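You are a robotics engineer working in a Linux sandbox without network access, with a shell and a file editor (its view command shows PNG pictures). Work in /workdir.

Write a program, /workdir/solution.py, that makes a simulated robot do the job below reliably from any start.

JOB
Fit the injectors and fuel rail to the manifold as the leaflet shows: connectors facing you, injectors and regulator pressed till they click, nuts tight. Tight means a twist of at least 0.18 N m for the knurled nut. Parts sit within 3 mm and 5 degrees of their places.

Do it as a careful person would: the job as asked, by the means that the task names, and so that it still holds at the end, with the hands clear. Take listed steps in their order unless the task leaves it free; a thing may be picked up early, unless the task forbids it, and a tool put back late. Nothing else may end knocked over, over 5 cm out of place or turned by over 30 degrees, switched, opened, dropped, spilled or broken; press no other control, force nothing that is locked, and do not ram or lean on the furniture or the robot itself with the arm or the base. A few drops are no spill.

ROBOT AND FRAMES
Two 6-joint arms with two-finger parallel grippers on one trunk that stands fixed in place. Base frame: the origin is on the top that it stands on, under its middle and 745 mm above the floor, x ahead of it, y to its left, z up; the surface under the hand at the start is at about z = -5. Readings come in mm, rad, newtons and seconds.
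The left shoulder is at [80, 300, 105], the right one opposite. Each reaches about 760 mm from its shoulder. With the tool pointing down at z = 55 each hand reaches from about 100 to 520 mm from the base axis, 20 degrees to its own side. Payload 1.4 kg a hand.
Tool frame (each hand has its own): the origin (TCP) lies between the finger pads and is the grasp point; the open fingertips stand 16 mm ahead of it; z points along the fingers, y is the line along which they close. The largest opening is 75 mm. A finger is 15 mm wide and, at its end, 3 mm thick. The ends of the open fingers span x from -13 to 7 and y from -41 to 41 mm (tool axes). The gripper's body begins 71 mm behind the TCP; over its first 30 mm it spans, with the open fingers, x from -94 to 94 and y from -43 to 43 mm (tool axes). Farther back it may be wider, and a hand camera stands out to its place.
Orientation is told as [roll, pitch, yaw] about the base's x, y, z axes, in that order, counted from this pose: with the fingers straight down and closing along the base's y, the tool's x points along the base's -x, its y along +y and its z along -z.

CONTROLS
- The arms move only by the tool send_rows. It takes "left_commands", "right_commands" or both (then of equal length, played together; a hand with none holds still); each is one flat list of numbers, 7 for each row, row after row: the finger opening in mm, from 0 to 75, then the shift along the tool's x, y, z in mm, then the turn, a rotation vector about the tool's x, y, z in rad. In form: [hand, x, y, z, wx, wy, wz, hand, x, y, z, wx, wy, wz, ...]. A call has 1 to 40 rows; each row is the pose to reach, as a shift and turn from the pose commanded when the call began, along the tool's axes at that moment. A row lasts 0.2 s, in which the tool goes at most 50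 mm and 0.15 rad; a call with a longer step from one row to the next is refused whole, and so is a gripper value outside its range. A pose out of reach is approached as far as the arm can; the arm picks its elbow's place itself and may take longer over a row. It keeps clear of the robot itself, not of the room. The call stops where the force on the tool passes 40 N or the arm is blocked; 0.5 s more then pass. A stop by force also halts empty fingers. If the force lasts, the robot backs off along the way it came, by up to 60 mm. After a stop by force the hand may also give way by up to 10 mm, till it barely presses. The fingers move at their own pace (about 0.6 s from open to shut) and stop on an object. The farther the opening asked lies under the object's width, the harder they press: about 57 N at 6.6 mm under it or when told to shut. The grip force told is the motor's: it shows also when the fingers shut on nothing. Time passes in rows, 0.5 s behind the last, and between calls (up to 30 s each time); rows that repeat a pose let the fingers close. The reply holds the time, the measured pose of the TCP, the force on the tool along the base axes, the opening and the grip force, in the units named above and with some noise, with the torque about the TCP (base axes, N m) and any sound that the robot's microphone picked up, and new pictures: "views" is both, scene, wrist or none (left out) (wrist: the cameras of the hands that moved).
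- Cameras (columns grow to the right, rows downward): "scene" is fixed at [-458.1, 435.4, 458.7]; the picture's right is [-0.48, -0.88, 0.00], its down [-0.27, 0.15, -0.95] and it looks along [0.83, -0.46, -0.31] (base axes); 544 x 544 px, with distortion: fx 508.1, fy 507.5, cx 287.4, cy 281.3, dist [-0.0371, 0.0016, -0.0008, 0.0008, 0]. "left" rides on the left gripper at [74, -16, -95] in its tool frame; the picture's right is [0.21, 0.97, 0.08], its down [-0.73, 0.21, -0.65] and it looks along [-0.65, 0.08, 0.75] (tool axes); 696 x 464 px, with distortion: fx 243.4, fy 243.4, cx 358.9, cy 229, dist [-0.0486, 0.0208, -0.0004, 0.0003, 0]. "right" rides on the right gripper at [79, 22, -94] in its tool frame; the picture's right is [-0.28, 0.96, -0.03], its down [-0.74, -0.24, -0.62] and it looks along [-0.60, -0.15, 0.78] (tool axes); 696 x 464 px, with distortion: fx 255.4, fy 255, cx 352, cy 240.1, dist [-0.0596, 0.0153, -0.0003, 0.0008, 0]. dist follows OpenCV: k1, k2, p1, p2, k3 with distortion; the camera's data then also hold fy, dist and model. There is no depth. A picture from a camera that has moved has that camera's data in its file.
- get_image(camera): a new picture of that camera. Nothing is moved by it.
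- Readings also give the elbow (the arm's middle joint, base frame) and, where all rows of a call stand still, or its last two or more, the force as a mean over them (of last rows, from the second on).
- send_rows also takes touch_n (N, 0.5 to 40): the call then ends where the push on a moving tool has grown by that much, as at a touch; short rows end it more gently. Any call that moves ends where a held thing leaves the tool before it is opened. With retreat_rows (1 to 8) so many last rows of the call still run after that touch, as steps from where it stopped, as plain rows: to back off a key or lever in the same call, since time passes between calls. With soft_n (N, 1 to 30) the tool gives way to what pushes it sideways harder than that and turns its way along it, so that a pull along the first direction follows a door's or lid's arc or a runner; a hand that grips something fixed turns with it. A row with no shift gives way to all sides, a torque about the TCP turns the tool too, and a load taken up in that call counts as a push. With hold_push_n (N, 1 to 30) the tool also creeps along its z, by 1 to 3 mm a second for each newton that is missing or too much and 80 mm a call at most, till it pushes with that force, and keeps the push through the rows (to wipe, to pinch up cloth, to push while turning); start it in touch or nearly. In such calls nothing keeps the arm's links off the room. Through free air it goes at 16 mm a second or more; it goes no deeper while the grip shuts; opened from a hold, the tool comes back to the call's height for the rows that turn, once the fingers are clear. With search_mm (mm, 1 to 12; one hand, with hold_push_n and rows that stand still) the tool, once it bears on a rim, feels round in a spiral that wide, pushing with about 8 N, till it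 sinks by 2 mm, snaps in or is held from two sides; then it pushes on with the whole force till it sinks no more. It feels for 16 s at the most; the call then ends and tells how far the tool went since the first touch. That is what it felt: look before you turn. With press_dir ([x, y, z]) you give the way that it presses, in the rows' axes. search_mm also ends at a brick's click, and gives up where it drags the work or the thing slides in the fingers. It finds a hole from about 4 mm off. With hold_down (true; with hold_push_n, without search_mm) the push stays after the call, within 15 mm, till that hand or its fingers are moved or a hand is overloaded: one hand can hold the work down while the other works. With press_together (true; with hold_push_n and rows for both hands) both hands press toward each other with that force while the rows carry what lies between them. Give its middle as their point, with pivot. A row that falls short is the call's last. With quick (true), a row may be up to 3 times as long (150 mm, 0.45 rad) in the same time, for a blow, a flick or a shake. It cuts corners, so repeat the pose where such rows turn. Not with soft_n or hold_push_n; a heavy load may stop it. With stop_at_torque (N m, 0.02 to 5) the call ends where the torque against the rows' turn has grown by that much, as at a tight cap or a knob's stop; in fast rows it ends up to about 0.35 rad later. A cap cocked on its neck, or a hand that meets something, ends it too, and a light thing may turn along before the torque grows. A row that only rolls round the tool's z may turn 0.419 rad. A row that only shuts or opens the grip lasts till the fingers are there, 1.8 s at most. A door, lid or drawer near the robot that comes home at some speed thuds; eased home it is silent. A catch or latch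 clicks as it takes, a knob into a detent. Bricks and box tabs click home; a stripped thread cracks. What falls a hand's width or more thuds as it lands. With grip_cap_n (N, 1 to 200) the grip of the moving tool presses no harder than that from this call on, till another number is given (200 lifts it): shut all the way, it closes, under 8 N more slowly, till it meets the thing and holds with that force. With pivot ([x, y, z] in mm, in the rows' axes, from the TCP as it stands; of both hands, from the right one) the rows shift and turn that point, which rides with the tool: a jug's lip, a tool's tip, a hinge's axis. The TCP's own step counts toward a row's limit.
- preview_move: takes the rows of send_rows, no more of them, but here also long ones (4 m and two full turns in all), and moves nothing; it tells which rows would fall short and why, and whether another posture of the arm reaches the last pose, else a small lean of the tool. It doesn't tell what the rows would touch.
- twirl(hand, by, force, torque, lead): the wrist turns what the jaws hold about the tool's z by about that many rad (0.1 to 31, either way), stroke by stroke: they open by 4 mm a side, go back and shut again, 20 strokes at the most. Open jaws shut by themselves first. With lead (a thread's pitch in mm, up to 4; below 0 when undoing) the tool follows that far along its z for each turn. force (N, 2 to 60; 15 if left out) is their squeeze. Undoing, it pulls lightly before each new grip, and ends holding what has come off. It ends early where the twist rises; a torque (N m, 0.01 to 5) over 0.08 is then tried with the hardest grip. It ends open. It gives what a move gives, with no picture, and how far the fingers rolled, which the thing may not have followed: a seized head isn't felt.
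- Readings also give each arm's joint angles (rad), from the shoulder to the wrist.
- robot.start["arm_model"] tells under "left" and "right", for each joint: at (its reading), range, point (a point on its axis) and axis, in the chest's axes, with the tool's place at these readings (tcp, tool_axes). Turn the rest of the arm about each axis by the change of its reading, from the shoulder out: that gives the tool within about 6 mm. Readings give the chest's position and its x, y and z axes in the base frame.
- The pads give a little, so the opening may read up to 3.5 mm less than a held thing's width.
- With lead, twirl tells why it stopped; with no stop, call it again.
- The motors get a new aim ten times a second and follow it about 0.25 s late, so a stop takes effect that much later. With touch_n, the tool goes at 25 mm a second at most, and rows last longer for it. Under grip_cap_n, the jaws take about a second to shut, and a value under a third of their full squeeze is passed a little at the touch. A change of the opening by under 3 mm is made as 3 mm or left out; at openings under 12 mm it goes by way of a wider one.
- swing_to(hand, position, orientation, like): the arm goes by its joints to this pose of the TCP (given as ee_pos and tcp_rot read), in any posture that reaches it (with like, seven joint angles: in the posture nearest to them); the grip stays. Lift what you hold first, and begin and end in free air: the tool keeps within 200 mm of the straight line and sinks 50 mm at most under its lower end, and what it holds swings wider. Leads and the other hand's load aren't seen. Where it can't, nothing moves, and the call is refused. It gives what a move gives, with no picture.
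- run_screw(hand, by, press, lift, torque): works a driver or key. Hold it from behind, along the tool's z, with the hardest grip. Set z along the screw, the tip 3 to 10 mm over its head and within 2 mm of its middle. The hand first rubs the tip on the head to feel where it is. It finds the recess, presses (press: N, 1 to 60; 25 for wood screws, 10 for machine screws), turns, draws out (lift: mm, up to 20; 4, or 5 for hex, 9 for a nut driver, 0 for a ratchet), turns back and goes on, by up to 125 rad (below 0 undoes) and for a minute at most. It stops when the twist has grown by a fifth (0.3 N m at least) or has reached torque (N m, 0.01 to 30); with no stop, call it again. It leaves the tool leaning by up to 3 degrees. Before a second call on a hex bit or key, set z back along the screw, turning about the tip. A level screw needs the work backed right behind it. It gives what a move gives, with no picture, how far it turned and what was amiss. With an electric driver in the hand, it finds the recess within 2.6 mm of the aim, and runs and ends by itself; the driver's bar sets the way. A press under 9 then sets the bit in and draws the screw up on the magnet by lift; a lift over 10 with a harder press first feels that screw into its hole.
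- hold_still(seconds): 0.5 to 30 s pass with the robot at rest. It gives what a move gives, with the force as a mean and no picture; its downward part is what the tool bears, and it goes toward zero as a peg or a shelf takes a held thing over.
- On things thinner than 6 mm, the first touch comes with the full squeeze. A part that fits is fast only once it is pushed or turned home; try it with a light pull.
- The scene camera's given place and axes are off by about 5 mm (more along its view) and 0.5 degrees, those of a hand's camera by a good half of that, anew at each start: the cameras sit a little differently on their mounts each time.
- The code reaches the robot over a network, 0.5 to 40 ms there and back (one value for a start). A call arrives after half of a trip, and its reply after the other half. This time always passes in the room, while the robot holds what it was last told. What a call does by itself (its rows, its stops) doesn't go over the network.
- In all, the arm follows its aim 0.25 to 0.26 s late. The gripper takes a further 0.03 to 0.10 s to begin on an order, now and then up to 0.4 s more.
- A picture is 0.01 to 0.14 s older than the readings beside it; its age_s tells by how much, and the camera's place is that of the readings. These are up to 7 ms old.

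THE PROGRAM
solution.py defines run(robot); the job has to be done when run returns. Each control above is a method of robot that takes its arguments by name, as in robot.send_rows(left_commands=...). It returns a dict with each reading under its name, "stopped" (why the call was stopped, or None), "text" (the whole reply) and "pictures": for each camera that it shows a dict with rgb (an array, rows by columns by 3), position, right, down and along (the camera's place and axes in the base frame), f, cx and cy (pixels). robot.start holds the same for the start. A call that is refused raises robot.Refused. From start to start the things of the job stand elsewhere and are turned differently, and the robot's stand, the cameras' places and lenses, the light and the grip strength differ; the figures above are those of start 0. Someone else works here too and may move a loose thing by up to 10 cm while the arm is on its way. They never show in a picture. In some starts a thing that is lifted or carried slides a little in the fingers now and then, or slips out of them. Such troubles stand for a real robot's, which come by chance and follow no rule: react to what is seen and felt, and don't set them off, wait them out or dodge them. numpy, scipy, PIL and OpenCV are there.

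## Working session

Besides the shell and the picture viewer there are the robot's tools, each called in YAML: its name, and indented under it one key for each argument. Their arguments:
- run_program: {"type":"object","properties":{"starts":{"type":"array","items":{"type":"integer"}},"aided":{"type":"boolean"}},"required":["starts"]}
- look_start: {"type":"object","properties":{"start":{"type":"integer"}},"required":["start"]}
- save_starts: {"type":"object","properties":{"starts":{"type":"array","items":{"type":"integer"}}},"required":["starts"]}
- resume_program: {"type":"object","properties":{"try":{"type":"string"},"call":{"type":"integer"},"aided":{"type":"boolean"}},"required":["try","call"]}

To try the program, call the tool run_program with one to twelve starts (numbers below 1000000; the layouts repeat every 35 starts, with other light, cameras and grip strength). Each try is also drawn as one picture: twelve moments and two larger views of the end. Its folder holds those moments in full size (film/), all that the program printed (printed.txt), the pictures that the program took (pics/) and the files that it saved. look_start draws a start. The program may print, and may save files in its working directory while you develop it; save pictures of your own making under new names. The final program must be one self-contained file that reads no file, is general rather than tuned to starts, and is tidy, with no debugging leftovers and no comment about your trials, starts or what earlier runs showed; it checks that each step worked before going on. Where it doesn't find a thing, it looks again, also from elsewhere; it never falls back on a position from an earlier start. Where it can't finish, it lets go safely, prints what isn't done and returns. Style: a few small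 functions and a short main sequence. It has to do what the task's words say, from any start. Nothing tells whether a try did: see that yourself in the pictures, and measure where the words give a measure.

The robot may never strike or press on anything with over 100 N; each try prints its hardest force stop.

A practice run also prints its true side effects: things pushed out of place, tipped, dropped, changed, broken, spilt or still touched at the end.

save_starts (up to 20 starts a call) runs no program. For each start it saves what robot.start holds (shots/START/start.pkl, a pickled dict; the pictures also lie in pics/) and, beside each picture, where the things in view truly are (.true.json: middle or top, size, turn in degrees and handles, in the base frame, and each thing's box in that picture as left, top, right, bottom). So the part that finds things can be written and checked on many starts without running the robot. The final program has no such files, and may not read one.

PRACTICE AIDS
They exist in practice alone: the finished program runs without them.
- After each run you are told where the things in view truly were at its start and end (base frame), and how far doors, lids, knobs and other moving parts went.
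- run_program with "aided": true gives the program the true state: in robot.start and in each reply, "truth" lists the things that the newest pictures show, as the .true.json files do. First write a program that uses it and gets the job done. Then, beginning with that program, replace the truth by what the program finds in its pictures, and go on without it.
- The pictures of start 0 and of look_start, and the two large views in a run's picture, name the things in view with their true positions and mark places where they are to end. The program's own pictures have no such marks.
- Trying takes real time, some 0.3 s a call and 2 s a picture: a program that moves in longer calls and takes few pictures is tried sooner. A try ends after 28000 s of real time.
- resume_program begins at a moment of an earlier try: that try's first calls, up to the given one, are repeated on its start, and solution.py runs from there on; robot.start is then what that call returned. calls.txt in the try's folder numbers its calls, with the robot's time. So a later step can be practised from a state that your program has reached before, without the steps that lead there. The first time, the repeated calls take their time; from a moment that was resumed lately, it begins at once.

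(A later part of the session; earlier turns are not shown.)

```bash
cd /workdir; ls; wc -l src/*
```

```text
a1.py
a10.py
a11.py
a12.py
a13.py
a14.py
a15.py
a16.py
a17.py
a18.py
a19.py
a2.py
a20.py
a21.py
a3.py
a4.py
a5.py
a6.py
a7.py
a8.py
a9.py
build.py
c1.py
cal_test.py
d1.py
d2.py
d3.py
d4.py
dbg.py
design.py
dev.py
e.py
e1.py
e2.py
e3.py
e4.py
e5.py
e6.py
e7.py
ed.py
err1.py
f1.py
fitkin.py
g1.py
g2.py
g3.py
g4.py
j1.py
k1.py
k2.py
k3.py
k4.py
k5.py
k6.py
k7.py
k8.py
k9.py
kin.py
l1.py
lg
m1.py
m2.py
m3.py
m4.py
m5.py
mem.py
mis
mont.py
o1.py
oldfit.py
p1.py
p10.py
p11.py
p12.py
p13.py
p14.py
p15.py
p2.py
p3.py
p4.py
p4defs.py
p4m.py
p5.py
p6.py
p7.py
p8.py
p9.py
pd.py
pf.py
pfit.py
pg.py
pics
pm.py
pr.py
probe_lib.py
ps.py
q1.py
q2.py
q3.py
q4.py
q5.py
q6.py
q7.py
q8.py
q9.py
recal.py
runs
s1.py
s2.py
s3.py
s4.py
s5.py
s6.py
s7.py
s8.py
sfm.py
shots
solution.py
src
st
st_old
start0
sv
t1.py
t2.py
tri.py
v
vis0.py
vw.py
w1.py
z1.py
z2.py
z3.py
z4.py
z5.py
z6.py
    81 src/a_geom.py
    63 src/b_kin.py
   284 src/c_arm.py
   105 src/d_cal.py
   119 src/e_shape.py
    46 src/f_models.py
    83 src/g_fit.py
   328 src/h_find.py
   103 src/i_move.py
   166 src/j_bench.py
   274 src/k_grip.py
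   286 src/l_job.py
  1938 total
```

```bash
cd /workdir; cat src/l_job.py
```

```text
# ---------------------------------------------------------------- fitting the parts

# Heights in the manifold's drawing: of the seat's rim, below which the part has entered, and of its end place;
# then how far off the middle it may be when it has entered, and the push with which it is set in.
Seat = collections.namedtuple("Seat", "rim entered end play push")
SEATS = {"seal": Seat(4, 6, 0, 1.6, 0), "spacer": Seat(STUD_TOP, 93, 4, 3, 1), "injector": Seat(9.6, 7.3, -8.8, 5, 8),
         "rail": Seat(STUD_TOP - 6, 87, RAIL_HEIGHT, 3, 10), "nut": Seat(STUD_TOP, 95, 74, 2, 2), "regulator": Seat(110, 111, 100, 1.4, 9)}
TIGHT = 0.32


def offset(site, t):
    """How far a pose is off a site: sideways, upward, by tilt and by turn."""
    local = inverse(site) @ t
    return norm(local[:2, 3]), local[2, 3], np.arccos(min(local[2, 2], 1)), np.arctan2(local[1, 0], local[0, 0])


def inspect(bench, arm, thing):
    """Measures with both cameras where a thing is on the manifold."""
    pictures = bench.view([arm, bench.other(arm)], apply(thing.pose, thing.kind.shape.skin(7)), thing)
    if not bench.refit(thing, [bench.register(picture) for picture in pictures], tumbled=True):
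        raise Moved(f"the {thing.kind.name} is not where it was put")


def watch(bench, arm):
    """Brings the other hand's camera to where it sees the held thing, from another side than this hand's."""
    points = apply(arm.held, arm.part.kind.shape.skin(7) * [1.15, 1.15, 1])
    poor = [999 * Y] if arm.part.kind.radius < 25 else [999 * X, 999 * Z]
    bench.view([bench.other(arm)], points[points[:, 2] < np.median(points[:, 2])], arm.part, apply(arm.tool, [arm.mount[:3, 3], *poor]))


def feel_in(bench, arm, goal, seat):
    """Lowers the held thing into the mouth of its seat; if it lands on the rim, measures and tries again."""
    rim, entered = (np.array(seat[:2]) - seat.end) * bench.scale
    for attempt in range(12):
        if arm.settle(shifted(goal, (rim + 9) * Z) @ inverse(arm.grip), 2, arm.grip[:3, 3], 7) > 5:
            break
        if attempt % 4 == 0:
            watch(bench, arm)
        sight(bench, arm)
        if not attempt: save_state(bench, 'over ' + arm.part.kind.name)  # DBG
        tool = shifted(goal, RANDOM.normal(size=3) * [1, 1, 0] * min(0.15 * attempt, 0.8)) @ inverse(arm.grip)
        arm.settle(shifted(tool, (rim + 3.5) * Z), 1.1, arm.grip[:3, 3], 3, 3)
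        before = (arm.held - goal)[:3, 3] - rim * Z  # DBG
        arm.trace(shifted(tool, (entered - 4) * Z), speed=1.5)
        felt = (arm.held - goal)[:3, 3] - rim * Z  # DBG
        if seat.push and (arm.held - goal)[2, 3] < entered + 1:
            sight(bench, arm)
        aside, height, _, _ = offset(pose(goal[:3, 3]), arm.held)
        log('    feel', before, '->', felt, 'seen', (arm.held - goal)[:3, 3] - rim * Z, arm.reply[arm.name + '_ft_force'], true(arm.part, arm))  # DBG
        if aside < seat.play and height < entered:
            return
        arm.rise(rim + 6 - height)
    raise Mishap(f"the {arm.part.kind.name} doesn't go in")


def press(arm, force, point, tool=None):
    """Goes down to a tool pose while it presses at a point, and eases off again. Tells whether it clicked."""
    tool = arm.tool if tool is None else tool
    arm.trace(shifted(tool, -Z), speed=(norm((tool - arm.tool)[:3, 3]) + 1) / 12, lean=arm.lean(-force * Z, point))
    clicked = arm.heard_click()
    log('    press', force, (arm.tool - tool)[:3, 3], arm.reply[arm.name + '_ft_force'], clicked)  # DBG
    arm.play(np.linspace(arm.aim, arm.aim_for(arm.motors), 5)[1:])
    return clicked or arm.heard_click()


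def leant(bench, rail, site, lift):
    """The rail's site, leant about the lugs as far as a wrist needs it to hold the rail so high above there."""
    lugs, angles = bench.scale * np.array([STUDS[0][0], 0, 8]), np.linspace(0, 0.12, 5)
    places = site @ pose(lugs, about(Y, -angles)) @ pose(-lugs)
    costs = [min(Transfer(bench, arm, rail, shifted(place, (lift - HOVER) * Z)).taking.min() for arm in bench.arms) for place in places]
    return places[np.argmin(costs + 18 * angles)]


def set_in(bench, thing, site):
    """Brings a thing to its site and sets it in far enough to stay there."""
    seat = SEATS[thing.kind.name]
    lift = (seat.rim - seat.end) * bench.scale + 18
    place = leant(bench, thing, site, lift) if thing.kind.name == "rail" else site
    arm, goal = bring(bench, thing, place, lift)
    for _ in range(4):
        feel_in(bench, arm, goal, seat)
        if seat.push:
            bench.park(bench.other(arm))
            thing.fast = press(arm, seat.push, site[:3, 3], site @ inverse(place) @ goal @ inverse(arm.grip))
        if not seat.push or thing.fast or offset(site, arm.held)[1] < (seat.rim - 2.5 - seat.end) * bench.scale:
            let_go(arm)
            return arm
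    raise Mishap(f"the {thing.kind.name} can't be pushed in")


def reach(bench, thing, force=0.0, turn=0.0):
    """Brings a hand over a thing that it can press with the force and turn. Returns arm, hold, tool and possible turn."""
    ways, step = [], YAWS[1] * np.sign(turn)
    for arm in bench.arms:
        transfer = Transfer(bench, arm, thing, thing.pose)
        q = np.nan_to_num(arm.joints_for(thing.pose @ transfer.grips.tools))
        lean = -force * arm.jacobian(q, thing.middle)[..., 2, :] / STIFFNESS / 1000
        costs = worst = transfer.taking + 3 * norm(lean) + 30 * np.maximum(0.02 - arm.margin(q + lean), 0)
        for count in range(min(int(np.ceil(abs(turn) / YAWS[1])), 28) + 1):
            worst = np.maximum(worst, np.roll(costs, -count * int(np.sign(turn)), -1))
            total = worst + norm((q - arm.joints) * LEVERS) / 1000 + 3 * max(abs(turn) - abs(count * step), 0)
            best = np.unravel_index(total.argmin(), total.shape)
            ways.append((total[best], arm, best[0], transfer.grips.tools[best], min(turn, count * step, key=abs)))
    cost, arm, hold, tool, turn = min(ways, key=lambda way: way[0])
    if np.isinf(cost):
        raise Mishap(f"no hand can get at the {thing.kind.name}")
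    log('  reach', thing.kind.name, '%.2f' % cost, arm.name, 'hold', hold, 'pitch %.0f' % np.degrees(np.arctan2(tool[2, 0], -tool[2, 2])), 'turn %.0f' % np.degrees(turn))  # DBG
    bench.approach(arm, thing.pose @ tool, HOVER, grips_for(thing.kind, bench.scale).openings[hold])
    bench.register(arm.look())
    return arm, hold, tool, turn


def push_seal(bench, thing, site):
    """Pushes a seal that lies on its ring down into it, with the fingertips."""
    thing.pose = shifted(site, 3 * Z)
    arm, _, tool, _ = reach(bench, thing, 20)
    arm.opening = 4
    arm.settle(shifted(thing.pose @ tool, 11 * Z), 1.2)
    press(arm, 18, thing.middle, thing.pose @ tool)
    thing.pose = shifted(site, Z)
    arm.rise(HOVER)
    return arm


def close_on(bench, thing, site, force, turn):
    """Grips a thing that stands in its seat. Returns the arm, its pose with the thing upright, and the possible turn."""
    leaning, (_, height, _, yaw) = thing.pose, offset(site, thing.pose)
    thing.pose = site @ pose(height * Z, about(Z, yaw))
    arm, _, tool, turn = reach(bench, thing, force, turn)
    near = pose((leaning @ tool)[:3, 3], (thing.pose @ tool)[:3, :3])
    arm.settle(shifted(near, 20 * Z), 1.5)
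    arm.settle(near, 1.5, tries=2, speed=5)
    arm.set_jaws(0)
    return arm, thing.pose @ tool, turn


def swivel(arm, tool, site, first, last):
    """Takes the hand round a site's axis, between two angles counted from a tool pose."""
    angles = np.linspace(first, last, 2 + int(abs(last - first) / 0.12))[1:]
    tools = site @ pose(axes=about(Z, angles)) @ inverse(site) @ tool
    arm.trace(*tools, speed=44)
    return tools[-1]


def click_in(bench, thing, site):
    """Turns a thing in its seat the right way round, and then presses it till it clicks."""
    _, height, _, yaw = offset(site, thing.pose)
    wanted, home = 0 if thing.kind.round or abs(yaw) < 0.03 else -yaw, thing.fast and height < 1.5
    arm, tool, turn = close_on(bench, thing, site, 0 if home else 28, wanted)
    if turn:
        tool = swivel(arm, tool, site, 0, turn)
        thing.pose = thing.pose @ pose(axes=about(Z, turn))
    if turn == wanted and not home:
        thing.fast = any(press(arm, force, site[:3, 3], shifted(tool, -height * Z)) for force in (15, 22, 28, 34)) or thing.fast
        thing.pose = shifted(thing.pose, -height * Z)
    arm.set_jaws(arm.width + 14)
    arm.rise(HOVER)
    return arm


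def widest_stroke(bench, arm, nut):
    """The widest turn that an arm can give a nut in one go, and the tool pose midway through it."""
    step, width = np.radians(2.5), grips_for(nut.kind, bench.scale).widths[0]
    yaws, pitches = step * np.arange(-72, 72), step * np.arange(-18, 4)[:, None]
    tools = nut.pose @ pose(8.5 * bench.scale * Z, about(Z, yaws) @ about(Y, pitches) @ DOWN) @ pose([-0.5, 0, -16])
    runs = 1 * np.isfinite(tool_costs(arm, tools, width, width + 6, sum(bench.screens(nut), Shape()), 8))
    for k in range(1, len(yaws)):
        runs[:, k] *= runs[:, k - 1] + 1
    pitch, last = np.unravel_index((runs - 7 * abs(pitches)).argmax(), runs.shape)
    return step * (runs[pitch, last] - 1), arm, tools[pitch, last - runs[pitch, last] // 2]


def screw_down(bench, nut, site):
    """Runs a nut some turns down its stud, in short strokes beside the rail, or until it is tight."""
    height, width = offset(site, nut.pose)[1], grips_for(nut.kind, bench.scale).widths[0]
    nut.pose = shifted(site, max(height - 4, -1) * Z)
    stroke, arm, tool = max((widest_stroke(bench, arm, nut) for arm in bench.arms), key=lambda way: way[0])
    if stroke < 0.15:
        raise Mishap("no hand can turn the nut")
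    log('  stroke %.1f' % height, arm.name, np.degrees([stroke, np.arccos(-tool[2, 2])]))  # DBG
    bench.approach(arm, tool, 35, width + 7)
    bench.register(arm.look())
    above, angle = arm.within_reach(shifted(tool, 8 * Z) @ pose(-6 * Z)), 0
    arm.settle(above, 1.5)
    arm.settle(tool, 1.5, tries=2, speed=5)
    for _ in range(int(22 / stroke)):
        arm.learn(swivel(arm, tool, site, angle, stroke / 2), 0.25)
        miss = arm.tool[:3, 3] + 16 * arm.tool[:3, 2] - tool[:3, 3] - 16 * tool[:3, 2]  # DBG
        arm.set_jaws(0, 30 if height > 6.5 else 200)
        angle = stroke * RANDOM.uniform(-0.15, 0.2)
        swivel(arm, tool, site, stroke / 2, angle)
        nut.fast = arm.width > width - 5 and arm.reply[arm.name + "_torque"][2] > TIGHT
        log('      s', miss, arm.width, arm.reply[arm.name + '_finger_force'], arm.reply[arm.name + '_torque'])  # DBG
        if not nut.fast:
            swivel(arm, tool, site, angle, angle := -stroke / 2)
        arm.set_jaws(width + 6)
        if nut.fast:
            break
    swivel(arm, tool, site, angle, 0)
    arm.trace(above, arm.within_reach(shifted(above, 20 * Z)))
    return arm


def recover(bench, thing, mishap):
    """Puts back what a hand still holds, gets the hands clear, and looks for a thing that is lost."""
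    log('MISHAP', mishap, [f.name for f in traceback.extract_tb(mishap.__traceback__)][1:], true(thing))  # DBG
    save_state(bench, 'mishap')  # DBG
    thing.mishaps += 1
    lost = isinstance(mishap, Moved) or any(arm.part and arm.width < 4 for arm in bench.arms)
    if bench.latest and not isinstance(mishap, Hemmed):
        bench.latest[0].shunned.append(bench.latest[1])
    for arm in bench.arms:
        with contextlib.suppress(Mishap):
            if arm.part and arm.width > 4:
                arm.rise(HOVER)
                put_down(bench, arm, arm.part.pose)
        with contextlib.suppress(Mishap):
            if arm.part:
                lost = True
                let_go(arm)
            elif min(clearance(arm, arm.joints[None], arm.width, sum(bench.screens(), Shape()))) < 10:
                arm.set_jaws(arm.width + 8)
                arm.rise(HOVER)
    if lost or thing.mishaps % 3 == 0:
        bench.find_again(thing)


def in_the_way(bench, thing, site):
    """The nearest other loose part at the site. For a thing that is hemmed in: the nearest beside it, or else itself."""
    room = thing.shape if thing.hemmed else thing.kind.shape.moved(site)
    gaps = {other: room.gap(apply(other.pose, other.kind.skin), 60).min() + 25 * other.mishaps * thing.hemmed
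            for other in bench.things if other is not thing and not other.fitted and other.kind.name in SEATS}
    return min((other for other in gaps if gaps[other] < (45 if thing.hemmed else 15)), key=gaps.get, default=thing if thing.hemmed else None)


def sits(thing, site):
    aside, height, tilt, yaw = offset(site, thing.pose)
    log('  inspect', thing.kind.name, 'aside %.1f height %.1f tilt %.1f yaw %.1f' % (aside, height, 57.3 * tilt, 57.3 * yaw), thing.fast, true(thing))  # DBG
    near = abs(height) < 2.8 if thing.fast else abs(height) < 1.5 and thing.kind.name in ("seal", "spacer", "rail")
    return near and aside < 2.5 and tilt < 0.07 and (thing.kind.round or abs(yaw) < 0.045)


def install(bench, name, at, finish):
    """Works at one site until a part is seen to sit there as it should."""
    seat, entered = SEATS[name], False
    site = bench.site(at, seat.end)
    for arm in bench.arms:
        arm.shunned.clear()
    for _ in range(24):
        thing = min(bench.loose(name), key=lambda thing: (way := norm((thing.pose - site)[:3, 3])) + 200 * thing.mishaps * (way > 20))
        aside, height, tilt, _ = offset(site, thing.pose)
        entered = (aside < (9 if thing.fast else 4 if seat.push else 3) and tilt < (0.2 if entered else 0.42)
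                   and height < (seat.entered - seat.end) * bench.scale + 1)
        blocker, thing.hemmed = None if entered else in_the_way(bench, thing, site), False
        try:
            if blocker:
                set_aside(bench, blocker)
            else:
                inspect(bench, (finish if entered else set_in)(bench, thing, site), thing)
                thing.fitted = sits(thing, site)
                save_state(bench, ('done ' if thing.fitted else 'seen ') + name)  # DBG
        except Mishap as mishap:
            thing.hemmed = isinstance(mishap, Hemmed) or (isinstance(mishap, Moved) and thing.mishaps > 1)
            recover(bench, blocker or thing, mishap)
        if thing.fitted:
            return
    raise Mishap(f"a {name} could not be fitted")


STEPS = [("seal", PORTS, push_seal), ("spacer", STUDS, set_in), ("injector", PORTS, click_in), ("rail", [(0, 0)], click_in),
         ("nut", STUDS, screw_down), ("regulator", [SOCKET], click_in)]


def run(robot):
    left, bench = [(name, at, finish) for name, sites, finish in STEPS for at in sites], None
    try:
        bench = Bench([Arm(robot, name) for name in ("left", "right")])
        while left:
            install(bench, *left[0])
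            del left[0]
    except Mishap as mishap:
        print(f"Stopped, as {mishap}. Not fitted: {', '.join(step[0] for step in left)}.")
    for arm in bench.arms if bench else ():
        bench.park(arm)
```

```bash
cd /workdir; cat src/a_geom.py src/b_kin.py src/c_arm.py
```

```text
"""Fits seals, spacers, injectors, fuel rail, nuts and regulator to the manifold.

Lengths are in mm, angles in rad, and poses are 4 x 4 matrices in the base frame.
"""
import collections
import contextlib
import functools
import itertools

import cv2
import numpy as np
from scipy.optimize import least_squares
from scipy.sparse.csgraph import dijkstra
from scipy.spatial import ConvexHull
from scipy.spatial.transform import Rotation

# ---------------------------------------------------------------- geometry

X, Y, Z = np.eye(3)
DOWN = np.diag([-1.0, 1.0, -1.0])
RANDOM = np.random.default_rng(0)


def norm(v):
    return np.linalg.norm(v, axis=-1)


def unit(v):
    return np.asarray(v, float) / np.maximum(norm(v), 1e-9)[..., None]


def spin(vector):
    """Rotation matrices from rotation vectors."""
    vector = np.asarray(vector, float)
    return Rotation.from_rotvec(vector.reshape(-1, 3)).as_matrix().reshape(vector.shape + (3,))


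def about(axis, angle):
    return spin(np.asarray(angle, float)[..., None] * axis)


def rotvec(matrix):
    return Rotation.from_matrix(matrix.reshape(-1, 3, 3)).as_rotvec().reshape(matrix.shape[:-1])


def pose(place=(0, 0, 0), axes=np.eye(3)):
    place = np.asarray(place, float)
    result = np.zeros(np.broadcast_shapes(place.shape[:-1], axes.shape[:-2]) + (4, 4))
    result[..., :3, :3], result[..., :3, 3], result[..., 3, 3] = axes, place, 1
    return result


def inverse(t):
    axes = np.swapaxes(t[..., :3, :3], -1, -2)
    return pose(-(axes @ t[..., :3, 3:])[..., 0], axes)


def apply(t, points):
    """Points (n x 3) carried by one pose or by each of many."""
    return np.asarray(points, float) @ np.swapaxes(t[..., :3, :3], -1, -2) + t[..., None, :3, 3]


def nudge(t, twist):
    """A pose shifted by twist[:3] and turned about its own origin by twist[3:], both in base axes."""
    twist = np.asarray(twist, float)
    return pose(t[..., :3, 3] + twist[..., :3], spin(twist[..., 3:]) @ t[..., :3, :3])


def shifted(t, shift):
    return pose(t[..., :3, 3] + shift, t[..., :3, :3])


def twist_between(a, b):
    return np.concatenate([b[..., :3, 3] - a[..., :3, 3],
                           rotvec(b[..., :3, :3] @ np.swapaxes(a[..., :3, :3], -1, -2))], -1)


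def spacing(poses):
    """How far successive poses lie apart, with a turn counted as the robot's rows count it."""
    steps = twist_between(poses[:-1], poses[1:])
    return np.maximum(norm(steps[:, :3]), 330 * norm(steps[:, 3:]))


# ---------------------------------------------------------------- kinematics

JOINTS = [0, 1, 3, 4, 5, 6]
SHOULDER, UPPER_ARM, FOREARM, FOREARM_BEND, WRIST = 20.0, 264.0, 252.24, -0.2402, 74.0
WRIST_TO_TCP = np.array([44.0, 0.0, 166.27])


class Chain:
    """One arm: a turret, three parallel joints, a side tilt and a roll."""

    def __init__(self, start, name):
        model = start["arm_model"][name]
        self.side, self.limits = np.sign(model["axis"][0][2]), np.array(model["range"])[JOINTS]
        self.base = np.round(np.add(model["point"][0][:2] + [0], start["chest position"]))

    def links(self, q):
        """The tool's pose, and a point on each joint's axis with that axis."""
        q1, q2, q3, q4, q5, q6 = np.moveaxis(np.asarray(q, float), -1, 0)
        turret = about(Z, self.side * q1)
        pitched = turret @ about(Y, q2 + q3 + q4 - np.pi)
        axes = pitched @ about(X, self.side * (np.pi / 2 - q5)) @ about(Z, -self.side * q6) @ DOWN
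        shoulder = self.base + SHOULDER * turret[..., 0]
        elbow = shoulder + UPPER_ARM * (turret @ about(Y, q2))[..., 2]
        wrist = elbow + FOREARM * (turret @ about(Y, q2 + q3 + FOREARM_BEND))[..., 2]
        centre = wrist - WRIST * pitched[..., 2]
        points = np.stack([self.base + 0 * elbow, shoulder, elbow, wrist, centre, centre], -2)
        turns = np.stack([self.side * turret[..., 2], *[turret[..., 1]] * 3,
                          -self.side * pitched[..., 0], self.side * axes[..., 2]], -2)
        return pose(centre + axes @ WRIST_TO_TCP, axes), points, turns

    def forward(self, q):
        return self.links(q)[0]

    def backward(self, t):
        """Joint angles for tool poses; NaN where they are too far."""
        centre = t[..., :3, 3] - t[..., :3, :3] @ WRIST_TO_TCP - self.base
        heading = np.arctan2(centre[..., 1], centre[..., 0])
        m = about(Z, -heading) @ t[..., :3, :3] @ DOWN
        pitch, tilt = np.arctan2(m[..., 0, 2], m[..., 2, 2]), -np.arcsin(np.clip(m[..., 1, 2], -1, 1))
        out = norm(centre[..., :2]) - SHOULDER + WRIST * np.sin(pitch)
        up = centre[..., 2] + WRIST * np.cos(pitch)
        cosine = (out ** 2 + up ** 2 - UPPER_ARM ** 2 - FOREARM ** 2) / (2 * UPPER_ARM * FOREARM)
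        elbow = np.arccos(np.where(abs(cosine) < 1, cosine, np.nan))
        q2 = np.arctan2(out, up) - np.arctan2(FOREARM * np.sin(elbow), UPPER_ARM + FOREARM * np.cos(elbow))
        q3 = elbow - FOREARM_BEND
        return np.stack([self.side * heading, q2, q3, pitch + np.pi - q2 - q3, np.pi / 2 - self.side * tilt,
                         -self.side * np.arctan2(m[..., 1, 0], m[..., 1, 1])], -1)

    def jacobian(self, q, point):
        """How a point that rides on the tool moves (rows 0 to 2) and turns (3 to 5) with each joint."""
        _, points, turns = self.links(q)
        return np.swapaxes(np.concatenate([np.cross(turns, point[..., None, :] - points), turns], -1), -1, -2)

    def weight(self, q):
        """Roughly the torques (N m) that the arm's own weight puts on the joints."""
        tool, points, turns = self.links(q)
        centres = np.stack([points[..., 1:3, :].mean(-2), points[..., 2:4, :].mean(-2), points[..., 4, :],
                            points[..., 4, :] + 60 * tool[..., :3, 2]], -2)
        borne = np.array([12, 10, 5, 8]) * (np.arange(6)[:, None] <= [1, 2, 3, 5])
        moments = borne @ centres - borne.sum(1)[:, None] * points
        return (np.cross(moments, -Z) * turns).sum(-1) / 1000


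# ---------------------------------------------------------------- arms and cameras

STIFFNESS = np.array([80.0, 80, 80, 10, 10, 10])
FRICTION_LAG, LAG_PER_LOAD = np.array([4, 6, 6, 5, 5, 4.5]) / 1000, np.repeat([0.00065, 0.002], 3)
WEIGHTS = {"rail": 3.6, "regulator": 0.8, "injector": 0.3}
SLACK = np.array([0, 0, 0, 1.2, 1.5, 0]) / 1000
# Joint offsets, play, flex, and twists of the camera's mount and the arm's foot: usual values and how much they vary.
USUAL_ERRORS = np.r_[[0] * 6, np.array([-3, -0.8, -0.5, -0.6, -0.5, -1.3, 0, 1, 0.5, 4, 10, 0]) / 1000, [0] * 12]
ERROR_SPREAD = np.r_[[0.015] * 3, [0.06] * 3, [0.001] * 6, np.array([0, 0.5, 1, 2, 4, 0]) / 1000, [3] * 3, [0.005] * 3,
                     [2] * 3, 0.002, 0.002, 0]


class Mishap(Exception):
    """A step went wrong, and may be tried again."""


class Moved(Mishap):
    """A thing is not where it was."""


class Hemmed(Mishap):
    """A thing lies where no hand can take it."""


def read_tool(reply, name):
    return pose(reply[name + "_ee_pos"], Rotation.from_euler("xyz", reply[name + "_tcp_rot"]).as_matrix() @ DOWN)


def read_camera(shot):
    u, _, v = np.linalg.svd(np.array([shot["right"], shot["down"], shot["along"]], float).T)
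    return pose(shot["position"], u @ v)


class Picture:
    """A hand camera's picture, with the state of the arm that took it."""

    def __init__(self, arm, shot):
        self.arm, self.rgb, self.opening = arm, shot["rgb"], arm.width
        self.lens = np.array([[shot["f"], 0, shot["cx"]], [0, shot.get("fy", shot["f"]), shot["cy"]], [0, 0, 1]])
        self.distortion = np.array(shot.get("dist", np.zeros(5)), float)
        self.motors = arm.backward(read_camera(shot) @ inverse(arm.told_mount))
        self.lag = arm.aim - self.motors
        self.locate()

    def locate(self):
        self.joints = self.arm.true_joints(self.motors, self.lag)
        self.tool = self.arm.tool_at(self.joints)
        self.pose = self.tool @ self.arm.mount

    @property
    def eye(self):
        return self.pose[:3, 3]

    def project(self, points):
        local = (points - self.eye) @ self.pose[:3, :3]
        x, y = np.moveaxis(np.clip(local[..., :2] / np.maximum(local[..., 2:], 1), -4, 4), -1, 0)
        k1, k2, p1, p2, k3 = self.distortion
        r = np.minimum(x * x + y * y, 3.8)
        gain = 1 + r * (k1 + r * (k2 + r * k3))
        bent = [x * gain + 2 * p1 * x * y + p2 * (r + 2 * x * x), y * gain + p1 * (r + 2 * y * y) + 2 * p2 * x * y]
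        return np.stack(bent, -1) * self.lens.diagonal()[:2] + self.lens[:2, 2]

    def sights(self, pixels):
        """Directions of pixels in the camera's axes."""
        flat = cv2.undistortPointsIter(np.asarray(pixels, float).reshape(-1, 1, 2), self.lens, self.distortion,
                                       None, None, (cv2.TERM_CRITERIA_COUNT, 12, 0))[:, 0]
        return np.c_[flat, np.ones(len(flat))]

    def rays(self, pixels):
        return unit(self.sights(pixels) @ self.pose[:3, :3].T)

    @property
    @functools.lru_cache(maxsize=8)
    def lab(self):
        return cv2.GaussianBlur(cv2.cvtColor(self.rgb.astype(np.float32) / 255, cv2.COLOR_RGB2Lab), (0, 0), 0.5)

    def sample(self, pixels):
        flat = pixels.reshape(len(pixels), -1, 2).astype(np.float32)
        return cv2.remap(self.lab, flat, None, cv2.INTER_CUBIC, borderMode=cv2.BORDER_REPLICATE).reshape(*pixels.shape[:-1], 3)

    def unhidden(self):
        """1 where the picture shows something other than its own hand."""
        mask = np.zeros(self.rgb.shape[:2], np.uint8)
        mask[5:-5, 5:-5] = 1
        for corners in fingers(round(self.opening)).solids + PALM.solids[:1]:
            cv2.fillConvexPoly(mask, cv2.convexHull(self.project(apply(self.tool, corners)).astype(np.int32)), 0)
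        return cv2.erode(mask, np.ones((5, 5)))

    def read(self, layer, points):
        """A layer's values where the points show, and zero where they lie outside the picture."""
        pixels = np.where(((points - self.eye) @ self.pose[:3, 2] > 15)[..., None], self.project(points), -9)
        flat = pixels.reshape(len(pixels), -1, 2).astype(np.float32)
        return cv2.remap(layer, flat, None, cv2.INTER_LINEAR).reshape(points.shape[:-1] + layer.shape[2:])

    def shows(self, points):
        """Which points lie in the picture and not behind its own hand."""
        pixels = self.project(points)
        height, width = self.rgb.shape[:2]
        inside = (pixels > 4).all(-1) & (pixels < [width - 5, height - 5]).all(-1) & ((points - self.eye) @ self.pose[:3, 2] > 15)
        local = apply(inverse(self.tool), np.vstack([self.eye, points[inside]]))
        inside[inside] = ~(fingers(round(self.opening)) + PALM).hides(local[0], local[1:], slack=-1.5)
        return inside


class Arm(Chain):
    """An arm that is driven in true joint angles, which differ from its motors' by self.errors."""

    def __init__(self, robot, name):
        super().__init__(robot.start, name)
        self.robot, self.name = robot, name
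        self.opening, self.part, self.grip, self.first_grip, self.shunned = 75.0, None, None, None, []
        self.told_mount = inverse(read_tool(robot.start, name)) @ read_camera(robot.start["pictures"][name])
        self.hear(robot.start)
        self.home, self.aim, self.bias = self.motors, self.motors, np.zeros(6)
        self.assume(USUAL_ERRORS)

    def assume(self, errors):
        self.errors, self.mount = errors, nudge(self.told_mount, errors[18:24])
        self.foot, self.trim = nudge(pose(self.base), errors[24:]) @ pose(-self.base), np.eye(4)
        self.zeroing = np.r_[(self.forward(self.home) - self.forward(self.home + errors[:6]))[:3, 3], 0, 0, 0]

    def hear(self, reply):
        """Takes the motors' angles from the coarse joint readings and the finer reading of the tool's place."""
        q = np.array(reply[self.name + "_joint angles"])[JOINTS]
        tool, weights = self.forward(q), np.repeat([0.0055, 1], 3)
        slopes = self.jacobian(q, tool[:3, 3]) * weights[:, None]
        misses = twist_between(tool, read_tool(reply, self.name)) * weights
        self.reply, self.motors = reply, q + np.linalg.solve(slopes.T @ slopes + np.eye(6), slopes.T @ misses)

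    @property
    def joints(self):
        return self.true_joints(self.motors, self.aim - self.motors)

    @property
    def tool(self):
        return self.tool_at(self.joints)

    @property
    def held(self):
        return self.tool @ self.grip

    @property
    def width(self):
        return self.reply[self.name + "_gripper_width"]

    def true_joints(self, motors, lag):
        play, flex = self.errors[6:18].reshape(2, 6)
        weight = self.weight(motors)
        return motors + self.offsets(motors) + play * np.tanh(lag / 0.002) + flex * weight + SLACK * np.tanh(weight / 0.05)

    def offsets(self, motors):
        """The joints' offsets, with the shift that makes the tool's place read true in the home posture."""
        shift = np.linalg.inv(self.jacobian(motors, Z) + 1e-9 * np.eye(6)) @ self.zeroing
        return self.errors[:6] + shift / np.maximum(abs(shift).max(-1, keepdims=True) / 0.14, 1)

    def doubt(self, motors):
        """How many mm the tool may be off where the arm is stretched so far that this shift falls short."""
        return norm((self.jacobian(motors, Z) @ (self.offsets(motors) - self.errors[:6])[..., None])[..., 0] - self.zeroing) / 2

    def motors_for(self, q):
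        motors = q
        for _ in range(5):
            motors = motors + q - self.true_joints(motors, 0)
        return motors

    def tool_at(self, q):
        return self.trim @ self.foot @ self.forward(q)

    def joints_for(self, tool):
        return self.backward(inverse(self.trim @ self.foot) @ tool)

    def margin(self, q):
        """Distance to the nearest joint limit; negative where q is out of reach."""
        q = q - self.offsets(q)
        return np.nan_to_num(np.minimum(q - self.limits[:, 0], self.limits[:, 1] - q).min(-1), nan=-1)

    def within_reach(self, tool):
        """A tool pose, leant outward as far as the wrist needs it."""
        tools = tool @ pose(axes=about(Y, np.linspace(0, -0.5, 26)))
        return tools[np.argmax(self.margin(self.joints_for(tools)) > 0.02)]

    def heard_click(self):
        return any(sound in self.reply["text"] for sound in ("snap", "click"))

    def look(self):
        return Picture(self, self.robot.get_image(camera=self.name)["pictures"][self.name])

    def play(self, aims, opening=None, **options):
        """Sends motor angles, one set a row, with more rows between those that lie too far apart."""
        self.opening = self.opening if opening is None else float(np.clip(opening, 0, 75))
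        if np.isnan(aims).any():
            raise Mishap("a pose is out of reach")
        aims = np.vstack([self.aim, np.clip(aims, self.limits[:, 0] + 0.004, self.limits[:, 1] - 0.004)])
        counts = 1 + (spacing(self.forward(aims)) / 44).astype(int)
        aims = np.vstack([np.linspace(a, b, count + 1)[1:] for a, b, count in zip(aims, aims[1:], counts)])
        for first in range(0, len(aims), 40):
            chunk = aims[first:first + 40]
            steps = inverse(self.forward(self.aim)) @ self.forward(chunk)
            rows = np.c_[np.full(len(chunk), self.opening), steps[:, :3, 3], rotvec(steps[:, :3, :3])]
            try:
                self.hear(self.robot.send_rows(**{self.name + "_commands": rows.ravel().tolist()}, **options))
            except self.robot.Refused as refusal:
                raise Mishap(f"the {self.name} arm refused a move") from refusal
            self.aim = chunk[-1]
            self.check()

    def check(self):
        if self.reply["stopped"] or "short" in self.reply["text"]:
            self.aim = self.motors
            raise Mishap(f"the {self.name} arm stopped: {self.reply['stopped'] or 'a row fell short'}")
        if self.part and self.width < 1.5:
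            raise Mishap(f"the {self.name} hand has lost its part")

    def glide(self, aims, speed=35.0, rest=0, **options):
        """Moves through motor angles at so many mm a row, easing in and out."""
        corners = np.vstack([self.aim, aims])
        dense = np.vstack([np.linspace(a, b, 12, endpoint=False) for a, b in itertools.pairwise(corners)] + [corners[-1]])
        way = np.r_[0, np.cumsum(spacing(self.forward(dense)) + 1e-6)]
        count = int(way[-1] / speed + 1.9)
        pace = np.minimum(1, np.minimum(np.arange(count) + 0.6, count - np.arange(count) - 0.5) / 1.3)
        marks = np.cumsum(pace) / pace.sum() * way[-1]
        rows = np.stack([np.interp(np.r_[marks, [way[-1]] * rest], way, column) for column in dense.T], 1)
        self.play(rows, **options)

    def lean(self, force, point):
        """How far the aim has to lie beyond the motors for a point on the tool to push with a force."""
        return force @ self.jacobian(self.joints, point)[:3] / STIFFNESS / 1000

    def aim_for(self, motors):
        """The aim that holds the motors at these angles against the held thing's weight and what else was learnt."""
        if not self.part:
            return motors + self.bias
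        middle = (self.forward(motors) @ self.grip @ pose(self.part.kind.middle))[..., :3, 3]
        return motors + self.bias + WEIGHTS.get(self.part.kind.name, 0) * self.jacobian(motors, middle)[..., 2, :] / STIFFNESS / 1000

    def trace(self, *tools, speed=12.0, lean=0.0, **options):
        """Moves straight through tool poses at so many mm a row, leading each joint by its friction."""
        rows = [self.tool]
        for tool in tools:
            count = int(spacing(np.array([rows[-1], tool]))[0] / speed) + 1
            rows += list(nudge(rows[-1], np.linspace(0, twist_between(rows[-1], tool), count + 1)[1:]))
        wanted = self.motors_for(self.joints_for(np.array(rows)))
        lag = FRICTION_LAG + LAG_PER_LOAD * abs(self.weight(wanted[1:])) - self.errors[6:12]
        lead = lag * np.tanh((np.diff(wanted, axis=0) * (len(rows) - 1) / 0.0012) ** 3)
        self.play(self.aim_for(wanted[1:]) + lead + np.linspace(0, lean + np.zeros(6), len(rows))[1:], **options)

    def learn(self, tool, rate):
        """Shifts later aims by a share of what the arm is off a pose."""
        self.bias = np.clip(self.bias + rate * np.nan_to_num(self.joints_for(tool) - self.joints), -0.04, 0.04)

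    def settle(self, tool, tolerance=1.0, point=(0, 0, 12), tries=4, speed=12.0):
        """In free air, brings a point of the tool to within the tolerance of where a pose puts it."""
        for _ in range(tries):
            self.trace(tool, speed=speed)
            miss = apply(self.tool, [point])[0] - apply(tool, [point])[0]
            if norm(miss) < tolerance:
                break
            self.learn(tool, 0.5)
        log('    settle', self.name, _ + 1, miss, self.bias * 1000)  # DBG
        return norm(miss)

    def rise(self, height):
        """Goes straight up by so much, or as far as the arm can."""
        tools = shifted(self.tool, np.linspace(0, height, 9)[1:, None] * Z)
        tools = tools[self.margin(self.joints_for(tools)) > 0]
        if len(tools):
            self.trace(tools[-1], speed=10)

    def set_jaws(self, opening, force=200):
        """The jaws shake the joints loose, so the aim is first brought back to where the arm is."""
        self.play([self.aim_for(self.motors)])
        self.play([self.aim], opening, grip_cap_n=force)

    def recall_aim(self):
        """In free air, tells the robot the aim outright, as rows only tell changes and their errors add up."""
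        t = self.forward(self.aim)
        turn = Rotation.from_matrix(t[:3, :3] @ DOWN).as_euler("xyz")
        with contextlib.suppress(self.robot.Refused):
            self.hear(self.robot.swing_to(hand=self.name, position=t[:3, 3].tolist(), orientation=turn.tolist(),
                                          like=self.reply[self.name + "_joint angles"]))
            self.check()
```

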